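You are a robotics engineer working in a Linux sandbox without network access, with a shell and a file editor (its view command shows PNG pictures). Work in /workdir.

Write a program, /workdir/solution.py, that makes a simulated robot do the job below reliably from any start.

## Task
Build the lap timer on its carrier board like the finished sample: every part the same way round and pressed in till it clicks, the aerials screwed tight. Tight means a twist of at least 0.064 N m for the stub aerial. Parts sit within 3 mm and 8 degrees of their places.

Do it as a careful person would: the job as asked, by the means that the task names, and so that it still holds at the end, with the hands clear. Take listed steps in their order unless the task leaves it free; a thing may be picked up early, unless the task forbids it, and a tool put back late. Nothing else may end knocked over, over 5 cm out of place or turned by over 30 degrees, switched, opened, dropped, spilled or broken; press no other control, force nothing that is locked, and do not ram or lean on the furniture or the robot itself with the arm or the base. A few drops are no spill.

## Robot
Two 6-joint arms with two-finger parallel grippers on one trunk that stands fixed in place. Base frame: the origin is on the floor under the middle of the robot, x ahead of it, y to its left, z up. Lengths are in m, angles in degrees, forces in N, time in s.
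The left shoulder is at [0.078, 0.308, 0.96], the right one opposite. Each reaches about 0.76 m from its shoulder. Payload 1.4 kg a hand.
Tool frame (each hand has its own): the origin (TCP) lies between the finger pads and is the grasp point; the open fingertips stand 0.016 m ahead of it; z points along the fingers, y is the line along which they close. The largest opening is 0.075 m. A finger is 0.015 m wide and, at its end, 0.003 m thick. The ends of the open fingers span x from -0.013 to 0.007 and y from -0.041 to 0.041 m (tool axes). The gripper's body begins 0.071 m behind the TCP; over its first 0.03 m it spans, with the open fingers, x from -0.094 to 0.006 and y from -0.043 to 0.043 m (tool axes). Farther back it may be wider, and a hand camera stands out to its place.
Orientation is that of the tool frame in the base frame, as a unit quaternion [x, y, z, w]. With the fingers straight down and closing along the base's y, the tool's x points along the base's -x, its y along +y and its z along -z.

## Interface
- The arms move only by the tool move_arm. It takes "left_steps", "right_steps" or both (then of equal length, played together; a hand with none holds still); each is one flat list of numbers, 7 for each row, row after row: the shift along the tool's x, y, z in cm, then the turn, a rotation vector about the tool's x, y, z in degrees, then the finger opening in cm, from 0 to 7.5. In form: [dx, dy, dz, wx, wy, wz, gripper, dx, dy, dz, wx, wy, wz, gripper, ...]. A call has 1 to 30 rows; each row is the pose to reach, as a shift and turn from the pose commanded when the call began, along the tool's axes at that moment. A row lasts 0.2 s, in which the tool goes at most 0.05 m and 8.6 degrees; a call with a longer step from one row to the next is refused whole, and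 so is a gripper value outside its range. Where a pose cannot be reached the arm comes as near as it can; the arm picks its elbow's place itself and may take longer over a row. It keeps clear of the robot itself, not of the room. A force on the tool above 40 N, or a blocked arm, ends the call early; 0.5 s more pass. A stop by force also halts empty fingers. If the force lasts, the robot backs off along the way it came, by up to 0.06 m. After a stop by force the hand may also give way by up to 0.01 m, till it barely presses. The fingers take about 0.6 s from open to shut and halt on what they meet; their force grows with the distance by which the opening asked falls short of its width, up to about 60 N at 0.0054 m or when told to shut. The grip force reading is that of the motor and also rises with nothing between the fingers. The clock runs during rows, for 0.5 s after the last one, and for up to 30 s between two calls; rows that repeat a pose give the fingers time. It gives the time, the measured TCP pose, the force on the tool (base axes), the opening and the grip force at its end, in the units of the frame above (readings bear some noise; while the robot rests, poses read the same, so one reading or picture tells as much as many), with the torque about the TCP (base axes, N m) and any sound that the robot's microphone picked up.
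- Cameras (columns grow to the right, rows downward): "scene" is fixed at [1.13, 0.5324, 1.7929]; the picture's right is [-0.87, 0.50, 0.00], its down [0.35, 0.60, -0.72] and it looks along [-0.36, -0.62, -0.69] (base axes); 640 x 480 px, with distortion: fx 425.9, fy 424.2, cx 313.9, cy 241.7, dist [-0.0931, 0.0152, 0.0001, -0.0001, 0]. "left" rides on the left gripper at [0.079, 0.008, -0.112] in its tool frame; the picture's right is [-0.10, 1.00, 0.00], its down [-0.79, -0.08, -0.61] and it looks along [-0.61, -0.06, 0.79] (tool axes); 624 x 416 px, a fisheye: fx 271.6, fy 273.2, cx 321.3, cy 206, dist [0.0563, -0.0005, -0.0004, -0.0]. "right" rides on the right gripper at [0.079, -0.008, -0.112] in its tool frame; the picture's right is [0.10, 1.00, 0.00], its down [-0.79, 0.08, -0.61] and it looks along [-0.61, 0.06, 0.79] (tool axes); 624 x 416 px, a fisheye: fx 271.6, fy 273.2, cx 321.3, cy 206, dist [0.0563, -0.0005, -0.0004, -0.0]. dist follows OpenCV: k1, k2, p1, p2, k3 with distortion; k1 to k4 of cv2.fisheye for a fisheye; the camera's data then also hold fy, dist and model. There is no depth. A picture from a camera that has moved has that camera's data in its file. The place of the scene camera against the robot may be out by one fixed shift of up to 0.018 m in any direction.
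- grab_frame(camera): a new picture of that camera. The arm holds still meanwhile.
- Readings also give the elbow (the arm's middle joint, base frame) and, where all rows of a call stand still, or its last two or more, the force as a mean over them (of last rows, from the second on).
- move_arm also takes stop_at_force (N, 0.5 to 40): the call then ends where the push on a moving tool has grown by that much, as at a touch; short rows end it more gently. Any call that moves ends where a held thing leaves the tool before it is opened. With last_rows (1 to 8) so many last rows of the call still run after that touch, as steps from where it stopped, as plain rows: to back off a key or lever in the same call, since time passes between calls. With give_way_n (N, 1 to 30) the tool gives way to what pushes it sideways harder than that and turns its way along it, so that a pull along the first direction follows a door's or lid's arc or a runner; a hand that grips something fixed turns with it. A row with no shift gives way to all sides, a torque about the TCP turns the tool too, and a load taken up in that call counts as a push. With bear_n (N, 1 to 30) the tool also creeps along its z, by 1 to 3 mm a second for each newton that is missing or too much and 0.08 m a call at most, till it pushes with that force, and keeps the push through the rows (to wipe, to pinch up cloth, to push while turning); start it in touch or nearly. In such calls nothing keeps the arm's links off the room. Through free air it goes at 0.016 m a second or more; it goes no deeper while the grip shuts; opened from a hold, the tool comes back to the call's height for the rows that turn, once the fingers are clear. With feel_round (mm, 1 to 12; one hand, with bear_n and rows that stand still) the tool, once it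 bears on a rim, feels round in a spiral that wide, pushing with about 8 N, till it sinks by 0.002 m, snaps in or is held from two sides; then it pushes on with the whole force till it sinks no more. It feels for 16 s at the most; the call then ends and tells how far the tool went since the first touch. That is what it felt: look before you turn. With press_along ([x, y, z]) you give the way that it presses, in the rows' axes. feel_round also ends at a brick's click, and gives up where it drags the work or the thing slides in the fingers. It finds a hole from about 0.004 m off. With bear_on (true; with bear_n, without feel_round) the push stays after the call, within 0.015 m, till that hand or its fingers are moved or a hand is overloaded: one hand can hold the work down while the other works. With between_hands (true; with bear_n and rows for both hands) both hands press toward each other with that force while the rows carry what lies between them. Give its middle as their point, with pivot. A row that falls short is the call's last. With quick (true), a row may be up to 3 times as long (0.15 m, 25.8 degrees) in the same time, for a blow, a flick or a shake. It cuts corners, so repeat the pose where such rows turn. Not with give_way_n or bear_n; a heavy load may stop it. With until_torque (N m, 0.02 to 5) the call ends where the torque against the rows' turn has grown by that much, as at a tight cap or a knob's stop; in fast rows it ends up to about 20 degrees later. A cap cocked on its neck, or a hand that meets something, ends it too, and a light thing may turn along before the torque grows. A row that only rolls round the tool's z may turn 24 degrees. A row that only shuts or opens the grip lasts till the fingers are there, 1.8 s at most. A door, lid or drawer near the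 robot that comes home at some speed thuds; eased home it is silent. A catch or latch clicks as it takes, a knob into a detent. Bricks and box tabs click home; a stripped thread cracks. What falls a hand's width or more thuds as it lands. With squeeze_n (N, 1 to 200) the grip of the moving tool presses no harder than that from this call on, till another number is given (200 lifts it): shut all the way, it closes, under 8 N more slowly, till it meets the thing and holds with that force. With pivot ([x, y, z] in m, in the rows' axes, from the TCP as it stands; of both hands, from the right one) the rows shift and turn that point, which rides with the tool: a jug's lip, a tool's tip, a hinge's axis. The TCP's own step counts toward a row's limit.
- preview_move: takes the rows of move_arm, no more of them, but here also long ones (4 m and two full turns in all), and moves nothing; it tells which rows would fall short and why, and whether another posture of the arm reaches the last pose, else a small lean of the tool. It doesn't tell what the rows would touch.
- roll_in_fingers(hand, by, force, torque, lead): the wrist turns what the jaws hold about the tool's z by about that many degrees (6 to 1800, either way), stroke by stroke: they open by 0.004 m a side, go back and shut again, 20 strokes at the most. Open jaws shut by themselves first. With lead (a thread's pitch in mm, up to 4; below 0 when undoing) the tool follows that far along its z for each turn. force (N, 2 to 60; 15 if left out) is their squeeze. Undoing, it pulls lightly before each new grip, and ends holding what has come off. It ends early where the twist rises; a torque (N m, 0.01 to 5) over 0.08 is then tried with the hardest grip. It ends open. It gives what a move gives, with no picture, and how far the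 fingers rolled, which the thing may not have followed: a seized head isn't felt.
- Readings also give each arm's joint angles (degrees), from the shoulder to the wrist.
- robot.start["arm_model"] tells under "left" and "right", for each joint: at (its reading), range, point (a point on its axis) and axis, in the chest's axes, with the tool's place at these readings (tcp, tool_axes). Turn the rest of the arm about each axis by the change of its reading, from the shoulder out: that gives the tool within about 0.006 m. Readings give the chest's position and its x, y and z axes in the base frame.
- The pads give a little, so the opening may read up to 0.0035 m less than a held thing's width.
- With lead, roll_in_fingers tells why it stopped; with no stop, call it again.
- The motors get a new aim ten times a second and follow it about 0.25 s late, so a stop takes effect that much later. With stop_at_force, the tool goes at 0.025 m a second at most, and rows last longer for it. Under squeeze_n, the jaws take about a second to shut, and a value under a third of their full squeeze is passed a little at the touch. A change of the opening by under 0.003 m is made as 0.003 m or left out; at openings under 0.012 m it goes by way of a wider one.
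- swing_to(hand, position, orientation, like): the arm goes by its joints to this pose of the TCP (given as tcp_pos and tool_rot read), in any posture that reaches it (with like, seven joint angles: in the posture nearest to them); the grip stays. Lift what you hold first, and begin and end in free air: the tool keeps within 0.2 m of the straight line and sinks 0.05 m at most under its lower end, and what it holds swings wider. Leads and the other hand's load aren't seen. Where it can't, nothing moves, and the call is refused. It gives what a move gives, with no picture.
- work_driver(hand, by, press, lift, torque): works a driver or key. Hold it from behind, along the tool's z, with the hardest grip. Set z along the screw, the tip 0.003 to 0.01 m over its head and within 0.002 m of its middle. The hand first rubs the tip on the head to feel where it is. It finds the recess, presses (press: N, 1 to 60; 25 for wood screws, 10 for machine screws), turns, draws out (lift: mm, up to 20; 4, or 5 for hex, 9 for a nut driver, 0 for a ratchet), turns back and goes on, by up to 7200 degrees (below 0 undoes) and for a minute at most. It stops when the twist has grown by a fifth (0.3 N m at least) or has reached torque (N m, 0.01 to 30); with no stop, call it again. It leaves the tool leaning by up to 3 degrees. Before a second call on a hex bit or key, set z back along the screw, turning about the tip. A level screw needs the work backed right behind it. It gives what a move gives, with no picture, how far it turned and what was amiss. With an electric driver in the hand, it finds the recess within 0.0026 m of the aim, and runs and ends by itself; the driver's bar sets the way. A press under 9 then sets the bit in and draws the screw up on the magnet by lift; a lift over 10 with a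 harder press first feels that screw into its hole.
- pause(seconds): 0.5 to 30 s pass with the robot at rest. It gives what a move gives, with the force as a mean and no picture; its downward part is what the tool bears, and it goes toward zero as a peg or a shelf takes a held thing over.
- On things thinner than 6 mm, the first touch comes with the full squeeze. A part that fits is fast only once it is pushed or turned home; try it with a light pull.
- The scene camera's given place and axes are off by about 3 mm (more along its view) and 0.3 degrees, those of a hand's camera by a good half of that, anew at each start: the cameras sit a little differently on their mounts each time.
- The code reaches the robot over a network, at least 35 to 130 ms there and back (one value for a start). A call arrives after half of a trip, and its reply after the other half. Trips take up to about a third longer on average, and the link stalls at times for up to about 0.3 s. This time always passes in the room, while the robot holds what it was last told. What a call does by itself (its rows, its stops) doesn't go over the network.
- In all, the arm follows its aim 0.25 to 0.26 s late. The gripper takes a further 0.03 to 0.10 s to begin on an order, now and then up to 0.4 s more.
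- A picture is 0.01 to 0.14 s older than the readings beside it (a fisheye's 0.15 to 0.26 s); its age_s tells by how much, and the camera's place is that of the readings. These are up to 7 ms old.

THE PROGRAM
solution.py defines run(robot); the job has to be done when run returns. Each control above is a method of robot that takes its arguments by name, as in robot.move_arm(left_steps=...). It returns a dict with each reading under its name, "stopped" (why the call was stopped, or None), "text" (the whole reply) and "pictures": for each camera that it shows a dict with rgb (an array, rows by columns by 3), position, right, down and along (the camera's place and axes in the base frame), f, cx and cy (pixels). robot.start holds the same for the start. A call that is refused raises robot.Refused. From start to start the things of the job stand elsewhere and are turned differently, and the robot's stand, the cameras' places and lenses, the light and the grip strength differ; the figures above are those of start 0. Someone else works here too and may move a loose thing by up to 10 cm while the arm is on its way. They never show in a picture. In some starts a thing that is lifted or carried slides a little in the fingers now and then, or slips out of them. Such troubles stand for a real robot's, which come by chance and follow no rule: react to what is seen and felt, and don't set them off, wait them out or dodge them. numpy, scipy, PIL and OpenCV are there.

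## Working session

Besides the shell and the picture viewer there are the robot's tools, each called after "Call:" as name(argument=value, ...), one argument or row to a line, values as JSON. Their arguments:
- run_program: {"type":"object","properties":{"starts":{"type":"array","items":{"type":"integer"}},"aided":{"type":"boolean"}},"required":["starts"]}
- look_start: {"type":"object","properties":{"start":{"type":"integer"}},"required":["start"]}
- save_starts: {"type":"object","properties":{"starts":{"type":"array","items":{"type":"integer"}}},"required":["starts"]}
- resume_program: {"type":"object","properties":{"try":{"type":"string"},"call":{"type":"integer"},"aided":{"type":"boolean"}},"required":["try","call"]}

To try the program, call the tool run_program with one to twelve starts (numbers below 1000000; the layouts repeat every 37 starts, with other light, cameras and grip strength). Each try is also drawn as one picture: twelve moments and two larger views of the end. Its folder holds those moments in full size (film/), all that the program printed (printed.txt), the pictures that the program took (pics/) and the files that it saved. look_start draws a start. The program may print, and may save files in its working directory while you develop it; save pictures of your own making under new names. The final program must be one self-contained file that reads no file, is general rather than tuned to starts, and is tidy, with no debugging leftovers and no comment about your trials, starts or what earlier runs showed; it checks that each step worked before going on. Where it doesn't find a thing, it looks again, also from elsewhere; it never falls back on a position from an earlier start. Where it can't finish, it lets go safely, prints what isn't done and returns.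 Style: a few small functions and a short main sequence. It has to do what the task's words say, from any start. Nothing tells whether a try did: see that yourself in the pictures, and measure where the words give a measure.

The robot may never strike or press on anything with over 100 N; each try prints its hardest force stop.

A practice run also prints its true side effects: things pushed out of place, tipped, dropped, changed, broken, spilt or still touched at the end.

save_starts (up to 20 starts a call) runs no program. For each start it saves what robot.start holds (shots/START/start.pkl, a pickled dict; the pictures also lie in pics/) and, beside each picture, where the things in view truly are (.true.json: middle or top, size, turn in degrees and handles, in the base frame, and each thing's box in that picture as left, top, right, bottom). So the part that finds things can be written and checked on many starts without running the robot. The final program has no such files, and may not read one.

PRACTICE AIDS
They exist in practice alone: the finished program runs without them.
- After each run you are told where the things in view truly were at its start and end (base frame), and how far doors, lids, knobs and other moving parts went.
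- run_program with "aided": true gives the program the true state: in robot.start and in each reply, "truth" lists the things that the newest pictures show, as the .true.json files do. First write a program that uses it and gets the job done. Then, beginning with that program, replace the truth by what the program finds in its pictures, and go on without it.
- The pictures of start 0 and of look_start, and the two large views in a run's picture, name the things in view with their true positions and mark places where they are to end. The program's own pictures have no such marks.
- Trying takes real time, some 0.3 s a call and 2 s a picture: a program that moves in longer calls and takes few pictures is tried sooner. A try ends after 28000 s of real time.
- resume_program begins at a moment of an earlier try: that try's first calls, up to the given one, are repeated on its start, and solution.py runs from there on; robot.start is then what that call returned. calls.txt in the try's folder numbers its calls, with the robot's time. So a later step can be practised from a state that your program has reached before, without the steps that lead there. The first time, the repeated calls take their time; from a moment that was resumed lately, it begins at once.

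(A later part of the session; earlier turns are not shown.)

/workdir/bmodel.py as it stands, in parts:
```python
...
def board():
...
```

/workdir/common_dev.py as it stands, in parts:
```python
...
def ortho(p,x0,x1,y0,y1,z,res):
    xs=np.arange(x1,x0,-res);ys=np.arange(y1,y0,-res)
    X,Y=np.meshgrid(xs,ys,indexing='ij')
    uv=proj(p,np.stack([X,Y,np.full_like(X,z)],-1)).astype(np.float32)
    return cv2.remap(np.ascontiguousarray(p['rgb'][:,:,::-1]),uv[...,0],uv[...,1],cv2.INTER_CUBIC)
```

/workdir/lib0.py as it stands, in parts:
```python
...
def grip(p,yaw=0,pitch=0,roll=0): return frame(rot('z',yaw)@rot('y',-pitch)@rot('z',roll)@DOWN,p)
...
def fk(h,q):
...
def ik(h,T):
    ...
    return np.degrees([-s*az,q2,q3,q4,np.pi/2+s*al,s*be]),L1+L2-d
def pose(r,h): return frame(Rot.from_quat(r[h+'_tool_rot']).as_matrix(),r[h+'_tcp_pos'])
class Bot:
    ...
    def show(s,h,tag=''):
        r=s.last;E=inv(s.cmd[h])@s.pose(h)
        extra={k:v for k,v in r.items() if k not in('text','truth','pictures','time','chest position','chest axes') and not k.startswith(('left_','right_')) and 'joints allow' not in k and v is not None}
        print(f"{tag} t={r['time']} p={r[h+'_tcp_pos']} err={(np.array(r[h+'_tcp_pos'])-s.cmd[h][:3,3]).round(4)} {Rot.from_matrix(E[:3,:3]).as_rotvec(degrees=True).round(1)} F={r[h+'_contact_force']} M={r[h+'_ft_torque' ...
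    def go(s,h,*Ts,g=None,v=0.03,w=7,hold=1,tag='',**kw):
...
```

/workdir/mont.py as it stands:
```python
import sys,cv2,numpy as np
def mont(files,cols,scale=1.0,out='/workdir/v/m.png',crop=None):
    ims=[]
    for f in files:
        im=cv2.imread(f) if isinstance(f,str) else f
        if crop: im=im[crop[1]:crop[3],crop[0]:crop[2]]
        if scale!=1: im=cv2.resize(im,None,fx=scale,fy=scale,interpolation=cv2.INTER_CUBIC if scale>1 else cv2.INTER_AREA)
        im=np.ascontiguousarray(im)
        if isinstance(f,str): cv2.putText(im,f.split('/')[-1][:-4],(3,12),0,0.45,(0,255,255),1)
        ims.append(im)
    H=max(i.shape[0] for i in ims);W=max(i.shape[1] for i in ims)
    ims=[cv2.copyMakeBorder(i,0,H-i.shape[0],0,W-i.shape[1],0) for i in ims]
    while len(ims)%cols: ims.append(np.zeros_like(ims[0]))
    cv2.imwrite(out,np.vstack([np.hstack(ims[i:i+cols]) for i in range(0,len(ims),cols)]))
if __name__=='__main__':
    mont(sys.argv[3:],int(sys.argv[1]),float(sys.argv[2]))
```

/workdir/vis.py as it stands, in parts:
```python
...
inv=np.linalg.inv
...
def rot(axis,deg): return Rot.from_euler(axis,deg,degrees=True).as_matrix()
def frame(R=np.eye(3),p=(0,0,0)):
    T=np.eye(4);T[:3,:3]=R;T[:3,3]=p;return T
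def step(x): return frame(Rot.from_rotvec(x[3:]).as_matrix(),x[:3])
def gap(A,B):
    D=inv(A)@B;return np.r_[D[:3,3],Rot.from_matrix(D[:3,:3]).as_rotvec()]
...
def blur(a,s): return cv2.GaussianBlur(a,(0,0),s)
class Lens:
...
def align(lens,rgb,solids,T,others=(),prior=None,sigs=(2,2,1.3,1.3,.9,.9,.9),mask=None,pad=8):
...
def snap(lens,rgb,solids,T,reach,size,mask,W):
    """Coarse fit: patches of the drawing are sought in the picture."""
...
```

```bash
cd /workdir; python3 - <<'E'
from lib0 import *
L=pickle.load(open('runs/004_start33/log.pkl','rb'))[:38]
prev=None
for i,l in enumerate(L):
    h=l['h'];qc=ik(h,l['cmd'])[0];qr=np.delete(l['read'][h+'_joint angles'],2)
    if prev is not None: print(i,qc.round(0),(qc-prev).round(0),(qc-qr).round(2))
    prev=qc
E
```

```text
1 [37. 61. 52. 67. 90. 37.] [ 11.  -9.  14. -15.   4.  12.] [ 0.09 -0.94  0.73 -0.68  0.6   0.39]
2 [36. 63. 47. 62. 96. 35.] [-1.  2. -5. -5.  6. -2.] [-0.18  0.05  0.27 -0.46  0.23  0.1 ]
3 [ 29.  54.  64.  44. 100.  27.] [ -7.  -9.  17. -18.   4.  -8.] [-0.1  -1.13  1.09 -0.83  0.21 -0.09]
4 [ 39.  60.  55.  41. 108.  35.] [10.  6. -9. -3.  9.  8.] [-0.03 -0.2   0.44 -0.29  0.37  0.21]
5 [ 44.  58.  57.  50. 104.  42.] [ 5. -2.  2.  9. -5.  7.] [ 0.09 -0.5  -0.03  0.08  0.17  0.11]
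6 [ 37.  37.  95.  32. 102.  35.] [ -7. -21.  38. -19.  -2.  -7.] [-0.03 -0.66  0.48 -0.5  -0.01 -0.12]
7 [ 37.  41.  93.  18. 110.  32.] [  1.   4.  -2. -14.   9.  -3.] [ 0.19  0.05  0.08 -0.48  0.53  0.04]
8 [ 33.  48.  75.  37.  86. -11.] [ -5.   8. -18.  20. -25. -44.] [-0.17 -0.06  0.2  -0.33 -0.    0.14]
9 [ 37.  71.  31.  71.  83. -43.] [  4.  22. -44.  34.  -3. -32.] [ 0.05  0.6  -1.15  0.55  0.14  0.09]
10 [ 43.  64.  46.  70.  90. -37.] [ 6. -7. 15. -1.  7.  6.] [-0.   -0.87  0.57 -0.3   0.5   0.4 ]
11 [ 36.  47.  77.  56.  90. -54.] [ -7. -16.  30. -14.   0. -17.] [-0.04 -0.74  0.27 -0.03  0.1   0.16]
12 [ 29.  57.  58.  60.  81. -61.] [ -8.   9. -18.   4.  -9.  -7.] [-0.02  0.02 -0.1  -0.14  0.03  0.05]
13 [ 35.  52.  69.  59.  90. -95.] [  6.  -5.  11.  -1.   9. -34.] [ 0.06 -0.94  0.43 -0.29  0.1  -0.14]
14 [ 32.  66.  38.  77.  90. -28.] [ -3.  14. -31.  17.   0.  67.] [-0.22 -0.88  1.54 -0.96  0.    0.18]
15 [24. 57. 59. 64. 90. 69.] [ -7.  -9.  21. -13.   0.  98.] [-0.21 -1.27  1.16 -0.79 -0.1   0.29]
16 [ 24.  52.  68.  60.  90. 104.] [-1. -5.  9. -4.  0. 34.] [-0.09 -0.65  0.15 -0.1   0.1   0.51]
17 [ 24.  37.  97.  43.  80. 104.] [  0. -15.  29. -17. -10.   0.] [ 0.1  -0.51  0.13 -0.22 -0.01  0.2 ]
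18 [27. 53. 55. 72. 90. 27.] [  4.  15. -42.  29.  10. -76.] [ 0.12 -0.38  0.43 -0.15  0.1   0.12]
19 [26. 68. 39. 81. 86. 25.] [ -2.  16. -16.   9.  -4.  -2.] [ 0.14 -0.01  0.56 -0.52  0.01  0.1 ]
20 [37. 60. 53. 67. 90. 37.] [ 11.  -9.  14. -15.   4.  12.] [-0.18 -0.57  0.31 -0.44  0.3   0.12]
21 [35. 62. 49. 61. 96. 35.] [-1.  2. -5. -5.  6. -2.] [-0.14 -0.26  0.44 -0.55  0.38 -0.26]
22 [28. 54. 65. 44. 99. 27.] [ -7.  -8.  16. -18.   4.  -8.] [-0.11 -0.87  0.91 -0.88  0.39 -0.08]
23 [ 39.  59.  56.  40. 108.  35.] [10.  6. -9. -3.  9.  8.] [-0.07  0.16  0.07 -0.27  0.73  0.18]
24 [ 43.  57.  59.  50. 104.  42.] [ 5. -2.  2.  9. -5.  7.] [-0.14 -1.07  1.23 -0.78  0.08 -0.01]
25 [ 36.  36.  96.  31. 102.  35.] [ -7. -20.  37. -18.  -2.  -7.] [-0.37 -0.64  0.71 -0.83 -0.14 -0.45]
26 [ 37.  40.  94.  17. 110.  32.] [  1.   4.  -2. -14.   9.  -3.] [-0.02  0.06  0.46 -1.32  0.43 -0.64]
27 [ 33.  48.  76.  37.  86. -12.] [ -5.   8. -18.  20. -24. -43.] [-0.27  0.14  0.   -0.21  0.16 -0.34]
28 [ 36.  69.  34.  69.  83. -43.] [  4.  21. -42.  33.  -3. -32.] [ 0.01 -0.27  1.06 -0.64  0.3  -0.06]
29 [ 43.  63.  48.  69.  90. -37.] [ 6. -7. 14. -0.  7.  6.] [-0.23 -0.73  0.63 -0.39  0.5   0.17]
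30 [ 36.  47.  78.  55.  90. -54.] [ -7. -16.  29. -14.   0. -17.] [-0.15 -0.67  0.74 -0.56  0.3  -0.05]
31 [ 28.  56.  59.  60.  81. -61.] [ -8.   9. -18.   4.  -9.  -7.] [-0.43  0.18 -0.07 -0.17 -0.01 -0.26]
32 [ 34.  51.  70.  59.  90. -96.] [  6.  -5.  11.  -1.   9. -34.] [-0.04 -0.7   0.38 -0.38  0.3  -0.14]
33 [ 31.  65.  40.  76.  90. -29.] [ -3.  14. -30.  17.   0.  67.] [-0.3  -0.26  0.24 -0.19  0.3   0.2 ]
34 [24. 57. 60. 64. 90. 69.] [ -8.  -8.  20. -12.   0.  97.] [-0.24 -0.96  1.08 -0.92  0.3   0.16]
35 [ 23.  52.  69.  60.  90. 103.] [-1. -5.  9. -4.  0. 34.] [-0.14 -0.56  0.11 -0.15  0.3   0.26]
36 [ 23.  37.  98.  43.  80. 103.] [  0. -15.  29. -17. -10.   0.] [-0.23 -0.58  0.51 -0.73  0.07  0.07]
37 [27. 52. 56. 71. 90. 27.] [  4.  15. -41.  29.  10. -76.] [-0.01 -0.37  0.92 -0.55  0.2  -0.21]
```

```bash
cd /workdir; cat > solution.py <<'E'
import sys; sys.path.insert(0,'/workdir')
from lib0 import *
def run(robot):
    b=Bot(robot);h='right'
    T0=grip([.56,-.03,.86],0,30)
    r=robot.swing_to(hand=h,position=[float(x) for x in T0[:3,3]],orientation=[float(x) for x in Rot.from_matrix(T0[:3,:3]).as_quat()]);print(r['text'])
    b.last=r;b.cmd[h]=T0;q0=ik(h,T0)[0];print(q0)
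    def rep(tag):
        r=b.last;print('##',tag,'cmd',((b.cmd[h][:3,3]-T0[:3,3])*1e3).round(1),'got',((np.array(r[h+'_tcp_pos'])-T0[:3,3])*1e3).round(1),'dq',(ik(h,b.cmd[h])[0]-np.delete(r[h+'_joint angles'],2)).round(2),r[h+'_contact_force'])
    rep('swing')
    for s in (1,3): b.last=robot.pause(seconds=s);rep('pause')
    for ax in range(3):
        for d in (1,2,3,4,6,8,7,6,5,4,2,0,-2,0):
            T=T0.copy();T[ax,3]+=d*1e-3;b.go(h,T);rep('ax%d'%ax)
    b.last=robot.pause(seconds=2);rep('pause')
    rng=np.random.default_rng(0)
    for amp in ([1.2,.8,.55,.35,.2],[1,.5],[2,1.5,1.1,.8,.6,.4,.3,.2]):
      for k in range(4):
        T=T0.copy();T[:3,3]+=rng.normal(size=3)*.01;b.go(h,T)
        Ts=[fk(h,q0+a*(-1)**i*np.array([.5,.7,-1,1,1,1])) for i,a in enumerate(amp)]
        b.go(h,*Ts,T0,v=1,w=8);rep('dither%d'%len(amp))
    print(robot.preview_move(right_steps=[0,0,30,0,0,0,7.5]))
E
```

```text
(no output)
```

Call:
run_program(
  starts=[33],
)

```text
start 33: the program ran to its end; ended at 85 s after 71 calls; force stops 0; side effects: none; picture: runs/005_start33/film.png
truly, at the start (base frame, m): video receiver module middle [0.314, -0.233, 0.771], turned -94.0 degrees; video receiver module middle [0.358, -0.408, 0.774], turned 173.0 degrees; video receiver module middle [0.287, -0.142, 0.768], turned 138.0 degrees; video receiver module middle [0.456, -0.221, 0.768], turned -109.0 degrees; green processor module middle [0.317, -0.06, 0.768], turned 112.0 degrees; purple logger module middle [0.339, -0.112, 0.767], turned 141.0 degrees; blue display module middle [0.481, -0.159, 0.767], turned -42.0 degrees; red power module middle [0.321, -0.528, 0.768], turned -116.0 degrees; round buzzer middle [0.313, -0.37, 0.775], turned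 -96.0 degrees; yellow fuse middle [0.351, -0.474, 0.766], turned 56.0 degrees; round cell middle [0.388, 0.275, 0.779], turned 176.0 degrees; round cell middle [0.312, 0.124, 0.769], turned -21.0 degrees; stub aerial middle [0.449, 0.167, 0.776], turned 152.0 degrees; stub aerial middle [0.416, 0.173, 0.776], turned 37.0 degrees; stub aerial middle [0.385, 0.182, 0.776], turned 50.0 degrees; stub aerial middle [0.536, 0.223, 0.766], turned -5.0 degrees
truly, at the end (base frame, m): video receiver module middle [0.314, -0.233, 0.771], turned -94.0 degrees; video receiver module middle [0.358, -0.408, 0.774], turned 173.0 degrees; video receiver module middle [0.287, -0.142, 0.768], turned 138.0 degrees; video receiver module middle [0.456, -0.221, 0.768], turned -109.0 degrees; green processor module middle [0.317, -0.06, 0.768], turned 112.0 degrees; purple logger module middle [0.339, -0.112, 0.767], turned 141.0 degrees; blue display module middle [0.481, -0.159, 0.767], turned -42.0 degrees; red power module middle [0.321, -0.528, 0.768], turned -116.0 degrees; round buzzer middle [0.313, -0.37, 0.775], turned -96.0 degrees; yellow fuse middle [0.351, -0.474, 0.766], turned 56.0 degrees; round cell middle [0.388, 0.275, 0.779], turned 176.0 degrees; round cell middle [0.312, 0.124, 0.769], turned -21.0 degrees; stub aerial middle [0.449, 0.167, 0.776], turned 152.0 degrees; stub aerial middle [0.416, 0.173, 0.776], turned 37.0 degrees; stub aerial middle [0.385, 0.182, 0.776], turned 50.0 degrees; stub aerial middle [0.536, 0.223, 0.766], turned -5.0 degrees
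=0.0 
 t=68.3 p=[0.5581, -0.0297, 0.8548] err=[-0.0019  0.0003 -0.0052] [ 0.1  0.5 -0.3] F=[3.0, 2.3, 0.6] M=[-0.01, 0.04, -0.02] w=0.075 gf=0.1 
## dither2 cmd [0. 0. 0.] got [-1.9  0.3 -5.2] dq [-0.11 -0.35 -0.3   0.15  0.08  0.  ] [3.0, 2.3, 0.6]
 t=69.3 p=[0.573, -0.0361, 0.868] err=[-0.0007  0.0006  0.0045] [-0.3 -0.6  0.2] F=[-4.3, -2.6, -0.9] M=[0.0, -0.03, -0.03] w=0.075 gf=0.1 
 t=70.7 p=[0.5591, -0.0311, 0.8558] err=[-0.0009 -0.0011 -0.0042] [ 0.2  0.3 -0.1] F=[6.7, 4.2, -0.6] M=[-0.02, 0.07, 0.02] w=0.075 gf=0.0 
## dither2 cmd [0. 0. 0.] got [-0.9 -1.1 -4.2] dq [ 0.09 -0.15 -0.5   0.35  0.08  0.  ] [6.7, 4.2, -0.6]
 t=71.6 p=[0.5693, -0.0279, 0.8565] err=[0.0003 0.0012 0.0039] [-0.2 -0.6  0.3] F=[-2.1, -0.7, 0.2] M=[0.0, -0.05, -0.02] w=0.075 gf=0.0 
 t=74.2 p=[0.5602, -0.0303, 0.8586] err=[ 0.0002 -0.0003 -0.0014] [0.  0.1 0. ] F=[2.2, 0.8, -0.3] M=[0.01, -0.01, 0.01] w=0.075 gf=0.1 
## dither8 cmd [0. 0. 0.] got [ 0.2 -0.3 -1.4] dq [ 0.09 -0.15 -0.    0.15  0.08  0.1 ] [2.2, 0.8, -0.3]
 t=75.2 p=[0.5502, -0.0353, 0.858] err=[-0.0006 -0.0007 -0.0042] [ 0.1  0.5 -0.1] F=[3.6, 3.2, 0.4] M=[-0.03, -0.02, 0.0] w=0.075 gf=0.0 
 t=77.8 p=[0.5594, -0.0303, 0.8584] err=[-0.0006 -0.0003 -0.0016] [0.  0.1 0.1] F=[-0.8, -0.3, -0.2] M=[0.01, 0.02, 0.03] w=0.075 gf=0.0 
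## dither8 cmd [0. 0. 0.] got [-0.6 -0.3 -1.6] dq [-0.01 -0.05 -0.3   0.15 -0.02 -0.2 ] [-0.8, -0.3, -0.2]
 t=78.7 p=[0.5498, -0.0334, 0.8536] err=[-0.0001 -0.0013 -0.0048] [0.3 0.5 0.1] F=[3.2, 2.2, 0.1] M=[0.05, 0.08, 0.01] w=0.075 gf=0.0 
 t=81.3 p=[0.5604, -0.0297, 0.8613] err=[0.0004 0.0003 0.0013] [ 0.  -0.1  0. ] F=[0.6, 1.1, -0.1] M=[0.01, -0.03, 0.0] w=0.075 gf=0.1 
## dither8 cmd [0. 0. 0.] got [0.4 0.3 1.3] dq [-0.01  0.15 -0.    0.15 -0.12  0.  ] [0.6, 1.1, -0.1]
 t=82.2 p=[0.5654, -0.027, 0.8664] err=[-0.      0.0009  0.0028] [-0.1 -0.4  0.1] F=[-2.5, -1.0, 0.8] M=[0.0, -0.03, -0.01] w=0.075 gf=0.0 
 t=84.8 p=[0.5603, -0.0298, 0.862] err=[0.0003 0.0002 0.002 ] [ 0.  -0.1  0. ] F=[-3.2, -0.5, -1.0] M=[-0.05, -0.01, 0.03] w=0.075 gf=0.0 
## dither8 cmd [0. 0. 0.] got [0.3 0.2 2. ] dq [-0.01 -0.05  0.5  -0.45 -0.12 -0.1 ] [-3.2, -0.5, -1.0]
{'stopped': None, 'text': 'right hand would fall short: row 1 (row 1: the arm is stretched; short by 0.21 m and 0.0 degrees; no clear posture reaches the last pose from here)', 'right hand would fall short': 'row 1 (row 1: the arm is stretched; short by 0.21 m and 0.0 degrees; no clear posture reaches the last pose from here)', 'pictures': {}}
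```

```bash
cd /workdir; d=$(ls -d runs/*|tail -1); grep '##' $d/printed.txt | cut -c3- | sed 's/  */ /g'; tail -1 $d/printed.txt | cut -c1-700
```

```text
 swing cmd [0. 0. 0.] got [-0.5 -0.6 0.2] dq [ 0.09 -0.05 0.2 -0.35 -0.02 -0.3 ] [-10.1, -6.6, 0.0]
 pause cmd [0. 0. 0.] got [-0.3 -0.4 0.8] dq [ 0.09 0.05 0.2 -0.35 -0.02 -0.4 ] [-1.7, -1.5, 0.6]
 pause cmd [0. 0. 0.] got [-0.3 -0.3 0.8] dq [ 0.09 0.05 0.2 -0.35 -0.02 -0.4 ] [-1.0, -1.3, 1.1]
 ax0 cmd [1. 0. 0.] got [1.2 0.2 1.8] dq [ 0.03 0.08 0.17 -0.27 -0.04 -0.35] [-2.9, -2.4, 0.2]
 ax0 cmd [2. 0. 0.] got [2.4 0.2 1.9] dq [-0.02 0.12 0.13 -0.08 -0.06 -0.3 ] [-1.8, -1.4, 0.5]
 ax0 cmd [3. 0. 0.] got [3.4 0.5 2.1] dq [ 0.02 0.07 0.27 -0.18 -0.09 -0.25] [-2.6, -1.0, -0.1]
 ax0 cmd [4. 0. 0.] got [4.5 0.5 2.6] dq [-0.03 0.02 0.5 -0.28 -0.11 -0.3 ] [-2.4, -1.4, 1.0]
 ax0 cmd [6. 0. 0.] got [5.7 1.1 2. ] dq [-0.14 0.25 0.02 -0.05 -0.16 -0.4 ] [-2.4, -2.0, 0.3]
 ax0 cmd [8. 0. 0.] got [8.2 1. 1.6] dq [-0.15 -0.09 0.47 -0.28 -0.11 -0.3 ] [-13.2, -7.2, -0.6]
 ax0 cmd [7. 0. 0.] got [7.5 1.1 0.2] dq [-0.09 -0.37 0.8 -0.42 -0.19 -0.25] [-0.8, -0.4, 0.1]
 ax0 cmd [6. 0. 0.] got [ 5.7 0.3 -1.2] dq [-0.04 -0.45 0.62 -0.55 -0.16 -0.2 ] [-2.8, -2.4, -0.8]
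 ax0 cmd [5. 0. 0.] got [ 4.4 -0.1 -3.1] dq [ 0.01 -0.62 0.52 -0.47 -0.14 -0.15] [2.1, 1.1, 0.8]
 ax0 cmd [4. 0. 0.] got [ 3.5 -0.4 -3.9] dq [-0.03 -0.78 0.7 -0.58 -0.11 -0.1 ] [2.5, 2.2, -0.2]
 ax0 cmd [2. 0. 0.] got [ 1.1 0. -3.4] dq [-0.02 -0.68 0.63 -0.58 -0.06 -0.1 ] [12.7, 7.2, -0.7]
 ax0 cmd [0. 0. 0.] got [-0.5 -0.9 -3.9] dq [ 0.09 -0.65 0.5 -0.45 -0.02 0. ] [4.9, 2.7, 0.6]
 ax0 cmd [-2. 0. 0.] got [-2.7 -1.2 -4. ] dq [ 0.1 -0.7 0.62 -0.6 0.03 0. ] [4.1, 1.8, 0.4]
 ax0 cmd [0. 0. 0.] got [-0.5 -0.7 -0.8] dq [ 0.09 -0.15 0.1 -0.25 -0.02 -0.1 ] [-1.3, -0.8, 0.2]
 ax1 cmd [0. 1. 0.] got [-0.6 -0.1 -0.5] dq [ 0.08 0.06 -0.21 -0.04 0.03 -0.01] [-2.8, -2.1, -0.2]
 ax1 cmd [0. 2. 0.] got [0.8 1.6 1.7] dq [ 0.07 0.07 0.29 -0.12 0.07 -0.03] [-2.0, -1.1, -0.1]
 ax1 cmd [0. 3. 0.] got [0.8 1.6 1.6] dq [ 0.17 0.19 -0.13 0.1 0.11 0.06] [-0.5, -1.8, -1.2]
 ax1 cmd [0. 4. 0.] got [0.8 3.1 2.2] dq [ 0.16 0.21 0.05 -0.18 0.15 0.05] [-2.5, -2.8, -0.3]
 ax1 cmd [0. 6. 0.] got [0.1 5.8 2.4] dq [ 0.04 0.26 -0.01 -0.13 0.13 0.02] [-3.2, -2.7, -1.0]
 ax1 cmd [0. 8. 0.] got [0.5 8. 2.2] dq [ 0.03 0.02 0.3 -0.26 0.11 -0.01] [-3.8, -1.6, -1.0]
 ax1 cmd [0. 7. 0.] got [0.6 7.7 2.1] dq [ 0.04 -0.11 0.65 -0.49 0.07 -0.1 ] [0.7, -0.2, 0.7]
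 ax1 cmd [0. 6. 0.] got [-0.6 6.3 -1.6] dq [-0.06 -0.34 0.29 -0.33 0.03 -0.18] [1.4, -0.5, 0.1]
 ax1 cmd [0. 5. 0.] got [-0.9 5.5 -2.4] dq [-0.05 -0.47 0.43 -0.45 -0.01 -0.17] [1.7, 1.6, -0.1]
 ax1 cmd [0. 4. 0.] got [-1.3 4.6 -3. ] dq [-0.14 -0.49 0.35 -0.48 -0.05 -0.25] [-1.6, -0.2, -0.1]
 ax1 cmd [0. 2. 0.] got [-1.4 3.1 -3.6] dq [-0.23 -0.73 0.69 -0.62 -0.13 -0.33] [2.7, 1.4, 0.4]
 ax1 cmd [0. 0. 0.] got [-0.9 0.7 -4.1] dq [-0.11 -0.85 0.8 -0.55 -0.22 -0.3 ] [2.9, 1.7, -0.7]
 ax1 cmd [ 0. -2. 0.] got [-1.3 -1.6 -4.2] dq [-0.2 -0.67 0.48 -0.47 -0.3 -0.27] [3.4, 2.2, 0.7]
 ax1 cmd [0. 0. 0.] got [-0.5 -0.2 -1.6] dq [-0.01 -0.35 0.3 -0.35 -0.22 -0.2 ] [-0.8, -0.4, 0.0]
 ax2 cmd [0. 0. 1.] got [-0.1 0.1 0. ] dq [-0.01 -0.36 0.59 -0.43 -0.22 -0.1 ] [-3.5, -1.8, -0.1]
 ax2 cmd [0. 0. 2.] got [-0.3 0.2 0.2] dq [-0.11 -0.37 0.38 -0.31 -0.22 -0.2 ] [-0.3, 0.4, 0.5]
 ax2 cmd [0. 0. 3.] got [-0.7 -0.1 0.2] dq [-0.11 -0.38 0.17 -0.19 -0.22 -0.1 ] [0.0, -1.2, -1.7]
 ax2 cmd [0. 0. 4.] got [ 0.2 -0.5 2.3] dq [-0.01 -0.39 0.45 -0.37 -0.22 -0.1 ] [-7.3, -3.1, -1.1]
 ax2 cmd [0. 0. 6.] got [-0.5 -0.1 2.5] dq [-0.11 -0.39 0.01 -0.02 -0.22 -0.1 ] [0.8, 0.1, -0.2]
 ax2 cmd [0. 0. 8.] got [-0.6 -0.2 6.1] dq [-0.01 -0.3 0.16 -0.27 -0.22 -0.1 ] [-1.0, -1.2, -0.1]
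 ax2 cmd [0. 0. 7.] got [-0.4 0. 6.2] dq [-0.01 -0.3 0.39 -0.4 -0.22 -0.1 ] [1.0, 0.6, -0.2]
 ax2 cmd [0. 0. 6.] got [-0.6 -0.5 4.8] dq [-0.01 -0.29 0.31 -0.42 -0.22 -0.1 ] [1.6, 0.8, 0.4]
 ax2 cmd [0. 0. 5.] got [-0.1 -0.3 4.5] dq [-0.01 -0.29 0.43 -0.35 -0.22 -0.1 ] [0.7, 1.1, -0.3]
 ax2 cmd [0. 0. 4.] got [-0.5 -0.3 3. ] dq [-0.01 -0.19 0.25 -0.37 -0.22 -0.1 ] [1.0, 1.0, -0.2]
 ax2 cmd [0. 0. 2.] got [-0.1 0.1 2.9] dq [-0.11 -0.17 0.58 -0.51 -0.22 -0.1 ] [7.9, 4.2, 0.6]
 ax2 cmd [0. 0. 0.] got [-0.4 0.1 0.8] dq [-0.11 -0.15 0.5 -0.55 -0.22 -0.2 ] [2.4, 1.7, 0.1]
 ax2 cmd [ 0. 0. -2.] got [ 0.1 0.4 -0.4] dq [-0.11 -0.13 0.7 -0.58 -0.22 -0.2 ] [1.3, 1.3, 0.1]
 ax2 cmd [0. 0. 0.] got [-0.2 0.2 -0.4] dq [-0.11 -0.25 0.3 -0.25 -0.22 -0.2 ] [-2.1, -0.6, -0.2]
 pause cmd [0. 0. 0.] got [-0.2 0.2 -0.4] dq [-0.11 -0.25 0.3 -0.25 -0.22 -0.2 ] [-1.4, -1.4, 0.1]
 dither5 cmd [0. 0. 0.] got [-0.7 -0.1 -0.8] dq [-0.01 -0.05 -0.1 -0.05 -0.12 0. ] [-0.1, -0.3, 0.1]
 dither5 cmd [0. 0. 0.] got [ 0.1 -0.1 1.8] dq [ 0.09 0.15 0.1 -0.05 0.08 0. ] [-1.0, -0.7, -0.2]
 dither5 cmd [0. 0. 0.] got [-0.7 0.5 -3.8] dq [-0.01 -0.25 -0.2 0.25 0.18 0. ] [2.0, 1.4, 0.4]
 dither5 cmd [0. 0. 0.] got [0. 0.6 1.3] dq [-0.01 0.05 0.3 -0.25 0.08 -0.1 ] [-0.7, -0.4, 0.8]
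 dither2 cmd [0. 0. 0.] got [0.9 0.9 4.9] dq [-0.01 0.45 0.2 -0.05 0.18 0.1 ] [-1.3, -1.0, -0.4]
 dither2 cmd [0. 0. 0.] got [0.2 0.1 2.4] dq [ 0.09 0.45 -0.5 0.35 0.28 0.2 ] [0.1, 0.1, 0.1]
 dither2 cmd [0. 0. 0.] got [-1.9 0.3 -5.2] dq [-0.11 -0.35 -0.3 0.15 0.08 0. ] [3.0, 2.3, 0.6]
 dither2 cmd [0. 0. 0.] got [-0.9 -1.1 -4.2] dq [ 0.09 -0.15 -0.5 0.35 0.08 0. ] [6.7, 4.2, -0.6]
 dither8 cmd [0. 0. 0.] got [ 0.2 -0.3 -1.4] dq [ 0.09 -0.15 -0. 0.15 0.08 0.1 ] [2.2, 0.8, -0.3]
 dither8 cmd [0. 0. 0.] got [-0.6 -0.3 -1.6] dq [-0.01 -0.05 -0.3 0.15 -0.02 -0.2 ] [-0.8, -0.3, -0.2]
 dither8 cmd [0. 0. 0.] got [0.4 0.3 1.3] dq [-0.01 0.15 -0. 0.15 -0.12 0. ] [0.6, 1.1, -0.1]
 dither8 cmd [0. 0. 0.] got [0.3 0.2 2. ] dq [-0.01 -0.05 0.5 -0.45 -0.12 -0.1 ] [-3.2, -0.5, -1.0]
{'stopped': None, 'text': 'right hand would fall short: row 1 (row 1: the arm is stretched; short by 0.21 m and 0.0 degrees; no clear posture reaches the last pose from here)', 'right hand would fall short': 'row 1 (row 1: the arm is stretched; short by 0.21 m and 0.0 degrees; no clear posture reaches the last pose from here)', 'pictures': {}}
```

```bash
cd /workdir; cat > core.py <<'E'
from vis import *
from bmodel import *
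from scipy.optimize import least_squares
import pickle,time
np.set_printoptions(precision=2,suppress=True,linewidth=170)
DOWN=np.diag([-1.,1,-1]);U=np.r_[[1e3]*3,[57.3]*3]
PCB_Z=.7676;BENCH=.76
def grip(p,yaw=0,pitch=0,roll=0): return frame(rot('z',yaw)@rot('y',-pitch)@rot('z',roll)@DOWN,p)
def shift(T,d): return frame(T[:3,:3],T[:3,3]+d)
def turn(i,deg):
    c,s=np.cos(np.radians(deg)),np.sin(np.radians(deg));a,b=(i+1)%3,(i+2)%3
    R=np.eye(3);R[a,a]=R[b,b]=c;R[b,a]=s;R[a,b]=-s;return R
def fk(s,q):
    R=turn(2,-s*q[0]);p=np.array([.06,.3*s,.96])+R@[.02,0,0]
    for a,d in((q[1],(0,0,.264)),(q[2]-90,(.245,0,.06)),(q[3]-90,(0,0,-.074))):
        R=R@turn(1,a);p=p+R@d
    R=R@turn(0,s*(q[4]-90))@turn(2,s*q[5])
    return frame(R@DOWN,p+R@[-.044,0,-.1663])
def ik(s,T):
    w=T[:3,3]+T[:3,:3]@[-.044,0,-.1663]-[.06,.3*s,.96]
    az=np.arctan2(w[1],w[0]);R=turn(2,-np.degrees(az))@T[:3,:3]@DOWN
    ph,al,be=np.arctan2(R[0,2],R[2,2]),-np.arcsin(R[1,2]),np.arctan2(R[1,0],R[1,1])
    r=np.hypot(w[0],w[1])-.02+.074*np.sin(ph);z=w[2]+.074*np.cos(ph)
    d=np.hypot(r,z);L1,L2=.264,np.hypot(.245,.06)
    e=np.arccos(np.clip((d*d-L1*L1-L2*L2)/(2*L1*L2),-1,1))
    q2=np.arctan2(r,z)-np.arctan2(L2*np.sin(e),L1+L2*np.cos(e));q3=e+np.arctan2(.06,.245)
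    return np.degrees([-s*az,q2,q3,ph-q2-q3+np.pi,np.pi/2+s*al,s*be]),L1+L2-d
def given(p):
    u,_,vt=np.linalg.svd(np.stack([p['right'],p['down'],p['along']],1));return frame(u@vt,p['position'])
def sag(q):
    a=np.radians(q);r3=.264*np.sin(a[1]);r4=.2522*np.sin(a[1]+a[2]-.2402);c=-.1*np.sin(a[1]+a[2]+a[3]-np.pi)
    return np.array([0,c+r4*1.8+r3*3,c+r4*1.8,c,0,0])
SAG=np.array([0,0,1.8,7.5,0,0])
class Arm:
    def __init__(s,bot,name,side):
        s.bot,s.name,s.side=bot,name,side;s.err=np.zeros(18);s.open=7.5
        s.aim=s.reading();s.lens=Lens(bot.robot.start['pictures'][name])
        a=np.radians(5.6)*-side;b=np.radians(37.75)
        R=turn(2,90+side*5.6)@turn(0,-37.75)
        s.mount0=frame(R,[.0789,.0077*side,-.1123])
    def get(s,k): return np.array(s.bot.last[s.name+'_'+k])
    def joints(s): return np.delete(s.get('joint angles'),2)
    def reading(s): return frame(Rot.from_quat(s.get('tool_rot')).as_matrix(),s.get('tcp_pos'))
    def bend(s,q,e=None):
        e=s.err if e is None else e
        return fk(s.side,q+e[:6]+(SAG+e[12:18])*sag(q))@inv(fk(s.side,q))
    def mount(s,e=None): return s.mount0@step((s.err if e is None else e)[6:12]/U)
    def now(s): return s.bend(s.joints())@s.reading()
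    def told(s,T):
        A=T
        for _ in range(3): A=inv(s.bend(ik(s.side,A)[0]))@T
        return A
    def room(s,T):
        q,m=ik(s.side,s.told(T));return min(m*500,88-abs(q[3]),118-abs(q[5]),88-abs(q[4]-90),175-q[2])
    def show(s,tag=''):
        r=s.bot.last;E=inv(s.aim)@s.reading()
        extra={k:v for k,v in r.items() if k not in('text','truth','pictures','time','chest position','chest axes') and not k.startswith(('left_','right_','stopped in')) and 'joints allow' not in k and v is not None}
        print(f" {tag} t={r['time']} p={(inv(s.bot.B)@s.now())[:3,3]*1e3} lag={(s.reading()[:3,3]-s.aim[:3,3])*1e3} F={s.get('contact_force')} M={s.get('ft_torque')} w={s.get('grip_width')} gf={s.get('grip_force')}",extra or '',flush=True)
    def send(s,rows,tag='',**kw):
        for k in range(0,len(rows),30):
            C=inv(s.aim);flat=[]
            for T in rows[k:k+30]:
                D=C@T;flat+=[*(D[:3,3]*100),*Rot.from_matrix(D[:3,:3]).as_rotvec(degrees=True),s.open]
            r=s.bot.last=s.bot.robot.move_arm(**{s.name+'_steps':[float(x) for x in flat]},**kw)
            s.aim=T
            if tag or r['stopped'] or any('out of reach' in k for k in r): s.show(tag)
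            if r['stopped'] or any('out of reach' in k for k in r) or 'bear_n' in kw:
                s.aim=s.reading();return False
        return True
    def go(s,*Ts,g=None,v=.035,w=7.5,hold=1,raw=False,**kw):
        if g is not None: s.open=g
        rows=[];A=s.aim
        for T in Ts:
            T=T if raw else s.told(T);x=gap(A,T);n=int(max(np.linalg.norm(x[:3])/v,np.degrees(np.linalg.norm(x[3:]))/w))+1
            rows+=[A@step(x*i/n) for i in range(1,n+1)];A=T
        return s.send(rows+[A]*hold,**kw)
    def settle(s,T,tol=(.5,.5,1.5),tries=5,tag=''):
        for i in range(tries):
            d=T[:3,3]-s.now()[:3,3]
            if (np.abs(d)*1e3<tol).all(): break
            s.go(shift(s.aim,d*np.array([.8,.8,.5])*(np.abs(d)*1e3>np.array(tol)/2)),raw=True,hold=0)
        if tag: s.show(f'{tag} settled {i} {(T[:3,3]-s.now()[:3,3])*1e3}')
    def look(s,tag=''):
        f=s.bot.robot.grab_frame(camera=s.name);p=f['pictures'][s.name]
        v=dict(h=s.name,tag=tag,rgb=p['rgb'],q=s.joints(),tool=given(p)@inv(s.mount0),w=float(s.get('grip_width')),truth=f.get('truth'),read={k:x for k,x in s.bot.last.items() if k not in('pictures','truth')})
        v['cam']=s.camera(v);v['hands']={a.name:a.now() for a in s.bot.arms};v['err']=s.err.copy();s.bot.log.append(v);return v
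    def camera(s,v,e=None): return s.bend(v['q'],e)@v['tool']@s.mount(e)
M0=pickle.load(open('/workdir/pg33b.pkl','rb'))[1]
class Bot:
    def __init__(s,robot):
        s.robot=robot;s.last=robot.start;s.log=[];s.sights=[];s.B=np.eye(4)
        s.left,s.right=s.arms=Arm(s,'left',1),Arm(s,'right',-1);s.solids=board()
    def sight(s,arm,v,coarse=False,mask=None,others=()):
        T=inv(arm.camera(v))@s.B;m=M0[arm.name] if mask is None else mask;T0=T
        if coarse: T,n=snap(arm.lens,v['rgb'],s.solids,T,45,40,m,np.r_[[50]*3,[15]*3])
        T,n=snap(arm.lens,v['rgb'],s.solids,T,10,28,m,np.r_[[100]*3,[20]*3])
        T,H,r=align(arm.lens,v['rgb'],s.solids,T,others,mask=m,sigs=(1.5,1.1,.9,.9))
        print('sight',arm.name,n,gap(T0,T)*U,r['w'].mean().round(2))
        v['board']=T
        if n>20: s.sights.append((arm,v,T,np.linalg.cholesky(inv(inv(H)+np.diag((np.r_[[.5]*3,[.15]*3]/U)**2))).T));s.calibrate()
        v['cam']=arm.camera(v);return T
    def calibrate(s):
        sd=np.r_[[2]*6,1.2,1.2,1.7,[.15]*3,1e-3,.4,.7,2,1e-3,1e-3]
        def B(x): return frame(turn(2,x[2]),[x[0]/1e3,x[1]/1e3,PCB_Z])
        def res(x):
            e={s.left:x[3:21],s.right:x[21:]}
            return np.concatenate([W@gap(T,inv(a.camera(v,e[a]))@B(x)) for a,v,T,W in s.sights]+[x[3:21]/sd,x[21:]/sd,[x[2]/1.]])
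        x=np.r_[s.B[:2,3]*1e3,np.degrees(np.arctan2(s.B[1,0],s.B[0,0])),s.left.err,s.right.err]
        for _ in range(2):
            r=res(x);J=np.stack([res(x+d)-r for d in np.eye(39)*1e-3],1)*1e3;x=x-np.linalg.lstsq(J,r,rcond=None)[0]
        s.B=B(x);s.left.err,s.right.err=x[3:21],x[21:]
    def save(s): pickle.dump(dict(log=s.log,B=s.B,err={a.name:a.err for a in s.arms},sights=[(a.name,{k:v[k] for k in('q','tool')},T,W) for a,v,T,W in s.sights]),open('log.pkl','wb'))
    def load(s,f):
        d=pickle.load(open(f,'rb'));s.B=d['B']
        for a in s.arms: a.err=d['err'][a.name];a.open=min(7.5,float(a.get('grip_width'))*100)
        s.sights=[(getattr(s,n),v,T,W) for n,v,T,W in d['sights']];return d
    def start(s):
        p=s.robot.start['pictures']['scene']
        from common_dev import ortho
        res=.002;im=ortho(p,0.25,0.85,-0.55,0.4,0.768,res).astype(float)+8
        g=((im[...,1]>1.12*im[...,2])&(im[...,1]>1.02*im[...,0])).astype(np.float32)
        k=lambda w,h: cv2.blur(g,(int(w/res),int(h/res)))*int(w/res)*int(h/res)
        sc=2*k(.22,.14)-k(.25,.17);sc[:,int((0.4+0.14)/res):]=-1e9
        i,j=np.unravel_index(sc.argmax(),sc.shape);s.B=frame(p=[0.85-i*res,0.4-j*res,PCB_Z])
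        for a in s.arms[::-1]:
            for k,(d,yaw,pitch) in enumerate([((0.02,.05,.12),0,10),((.03,.0,.06),-50,10),((.05,.07,.05),20,25)]):
                while a.room(T:=grip(s.B[:3,3]+np.array(d)*[1,a.side,1],yaw*a.side,pitch))<4: pitch+=3;d=np.array(d)-[.004,0,0]
                a.go(T,hold=2);s.sight(a,a.look('cal'),coarse=k==0)
            a.go(shift(T,[0,0,.08]),grip([.38,.33*a.side,.92],0,10))
        print('B',s.B[:3,3]*1e3,s.left.err,s.right.err)
E
python3 - <<'E'
from core import *
for s in (1,-1): print((turn(2,90+s*5.6)@turn(0,-37.75)).round(4).tolist())
E
```

```text
[[-0.0976, -0.7869, -0.6093], [0.9952, -0.0772, -0.0597], [0.0, -0.6122, 0.7907]]
[[0.0976, -0.7869, -0.6093], [0.9952, 0.0772, 0.0597], [0.0, -0.6122, 0.7907]]
```

```bash
cd /workdir; cat > solution.py <<'E'
import sys; sys.path.insert(0,'/workdir')
from core import *
def run(robot):
    b=Bot(robot);b.start();L,R=b.arms
    things=robot.start['truth']
    # finger views
    R.go(grip([.40,-.30,.84],0,0))
    for g in (7.5,5,2.5,1.3,0): R.go(R.aim,raw=True,g=g,hold=3);R.look('fing')
    L.go(grip([.42,.13,.93],-70,35))
    for yaw,pitch,roll,g in [(20,0,0,7.5),(20,0,0,2),(-70,0,0,7.5),(-70,0,0,0),(-25,0,0,4),(65,0,0,4),(110,0,0,4),(110,40,0,4),(20,40,0,4)]:
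        R.go(grip([.42,-.04,.84],yaw,pitch),g=g,hold=3);L.look('other')
    R.go(grip([.38,-.3,.9],0,0),g=7.5);L.go(grip([.38,.3,.9],0,0))
    L.go(grip([.40,.30,.84],0,0))
    for g in (5,2.5,0,7.5): L.go(L.aim,raw=True,g=g,hold=3);L.look('fing')
    b.save()
    names=set()
    extra=[dict(name='knob',centre=[.345,.29,.78])]
    for t in things:
        if t['name'] in names: continue
        names.add(t['name']);c=np.array(t['centre']);a=L if c[1]>0 else R
        az=np.degrees(np.arctan2(c[1]-.3*a.side,c[0]-.06))
        for dy,pitch,ahead in [(0,0,.03),(-85,5,.03),(85,5,.03),(40,40,.02),(-40,40,.02)]:
            p=c+rot('z',az+dy)@[ahead,0,0];p[2]=.812 if pitch<20 else .82
            T=grip(p,az+dy,pitch)
            if a.room(T)<2: print('skip',t['name'],dy);continue
            a.go(T,hold=2);a.look(t['name'])
        a.go(grip([.38,.3*a.side,.87],0,0))
    b.save()
E
```

```text
(no output)
```

Call:
run_program(
  starts=[33],
  aided=true,
)

```text
start 33: the program ran to its end; ended at 255 s after 154 calls; force stops 0; side effects: none; picture: runs/006_start33/film.png
truly, at the start (base frame, m): video receiver module middle [0.314, -0.233, 0.771], turned -94.0 degrees; video receiver module middle [0.358, -0.408, 0.774], turned 173.0 degrees; video receiver module middle [0.287, -0.142, 0.768], turned 138.0 degrees; video receiver module middle [0.456, -0.221, 0.768], turned -109.0 degrees; green processor module middle [0.317, -0.06, 0.768], turned 112.0 degrees; purple logger module middle [0.339, -0.112, 0.767], turned 141.0 degrees; blue display module middle [0.481, -0.159, 0.767], turned -42.0 degrees; red power module middle [0.321, -0.528, 0.768], turned -116.0 degrees; round buzzer middle [0.313, -0.37, 0.775], turned -96.0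 degrees; yellow fuse middle [0.351, -0.474, 0.766], turned 56.0 degrees; round cell middle [0.388, 0.275, 0.779], turned 176.0 degrees; round cell middle [0.312, 0.124, 0.769], turned -21.0 degrees; stub aerial middle [0.449, 0.167, 0.776], turned 152.0 degrees; stub aerial middle [0.416, 0.173, 0.776], turned 37.0 degrees; stub aerial middle [0.385, 0.182, 0.776], turned 50.0 degrees; stub aerial middle [0.536, 0.223, 0.766], turned -5.0 degrees
truly, at the end (base frame, m): video receiver module middle [0.314, -0.233, 0.771], turned -94.0 degrees; video receiver module middle [0.358, -0.408, 0.774], turned 173.0 degrees; video receiver module middle [0.287, -0.142, 0.768], turned 138.0 degrees; video receiver module middle [0.456, -0.221, 0.768], turned -109.0 degrees; green processor module middle [0.317, -0.06, 0.768], turned 112.0 degrees; purple logger module middle [0.339, -0.112, 0.767], turned 141.0 degrees; blue display module middle [0.481, -0.159, 0.767], turned -42.0 degrees; red power module middle [0.321, -0.528, 0.768], turned -116.0 degrees; round buzzer middle [0.313, -0.37, 0.775], turned -96.0 degrees; yellow fuse middle [0.351, -0.474, 0.766], turned 56.0 degrees; round cell middle [0.388, 0.275, 0.779], turned 176.0 degrees; round cell middle [0.312, 0.124, 0.769], turned -21.0 degrees; stub aerial middle [0.449, 0.167, 0.776], turned 152.0 degrees; stub aerial middle [0.416, 0.173, 0.776], turned 37.0 degrees; stub aerial middle [0.385, 0.182, 0.776], turned 50.0 degrees; stub aerial middle [0.536, 0.223, 0.766], turned -5.0 degrees
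sight right 154 [ 0.26 -6.33  2.8   1.43  3.81 -0.67] 0.4
sight right 202 [ 0.29  1.71 -0.06 -0.01 -0.01  0.02] 0.34
sight right 189 [-0.42 -0.93  0.07 -0.04 -0.07 -0.39] 0.34
sight left 144 [-8.26 -0.5   1.16  0.53  0.66  2.26] 0.41
sight left 196 [-2.48 -2.16  0.77  0.04  0.29 -0.2 ] 0.38
sight left 170 [ 0.07  0.74  0.37 -0.1  -0.03  0.44] 0.45
B [455.32   1.13 767.6 ] [-0.8   0.85 -0.97 -1.02 -0.59 -2.83  0.45 -1.33 -2.88  0.06  0.05  0.03 -0.   -0.01 -0.08 -0.11  0.   -0.  ] [ 1.37  0.78 -1.04 -2.14  3.16  0.02  0.26 -0.8  -1.57  0.   -0.05 -0.05  0.   -0.05 -0.08  0.01  0.    0.  ]
```

```bash
cd /workdir; python3 - <<'E'
import pickle,cv2
from mont import mont
L=pickle.load(open('runs/006_start33/log.pkl','rb'))['log']
print([(i,l['tag'][:8]) for i,l in enumerate(L)])
mont([L[i]['rgb'][:,:,::-1] for i in (6,8,10,11,13,14,16,17,19)],3,1.0)
E
```

```text
[(0, 'cal'), (1, 'cal'), (2, 'cal'), (3, 'cal'), (4, 'cal'), (5, 'cal'), (6, 'fing'), (7, 'fing'), (8, 'fing'), (9, 'fing'), (10, 'fing'), (11, 'other'), (12, 'other'), (13, 'other'), (14, 'other'), (15, 'other'), (16, 'other'), (17, 'other'), (18, 'other'), (19, 'other'), (20, 'fing'), (21, 'fing'), (22, 'fing'), (23, 'fing'), (24, 'video re'), (25, 'video re'), (26, 'video re'), (27, 'video re'), (28, 'video re'), (29, 'green pr'), (30, 'green pr'), (31, 'green pr'), (32, 'green pr'), (33, 'green pr'), (34, 'purple l'), (35, 'purple l'), (36, 'purple l'), (37, 'purple l'), (38, 'purple l'), (39, 'blue dis'), (40, 'blue dis'), (41, 'blue dis'), (42, 'blue dis'), (43, 'blue dis'), (44, 'red powe'), (45, 'red powe'), (46, 'red powe'), (47, 'red powe'), (48, 'red powe'), (49, 'round bu'), (50, 'round bu'), (51, 'round bu'), (52, 'round bu'), (53, 'round bu'), (54, 'yellow f'), (55, 'yellow f'), (56, 'yellow f'), (57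, 'yellow f'), (58, 'yellow f'), (59, 'round ce'), (60, 'round ce'), (61, 'round ce'), (62, 'round ce'), (63, 'round ce'), (64, 'stub aer'), (65, 'stub aer'), (66, 'stub aer'), (67, 'stub aer'), (68, 'stub aer')]
```

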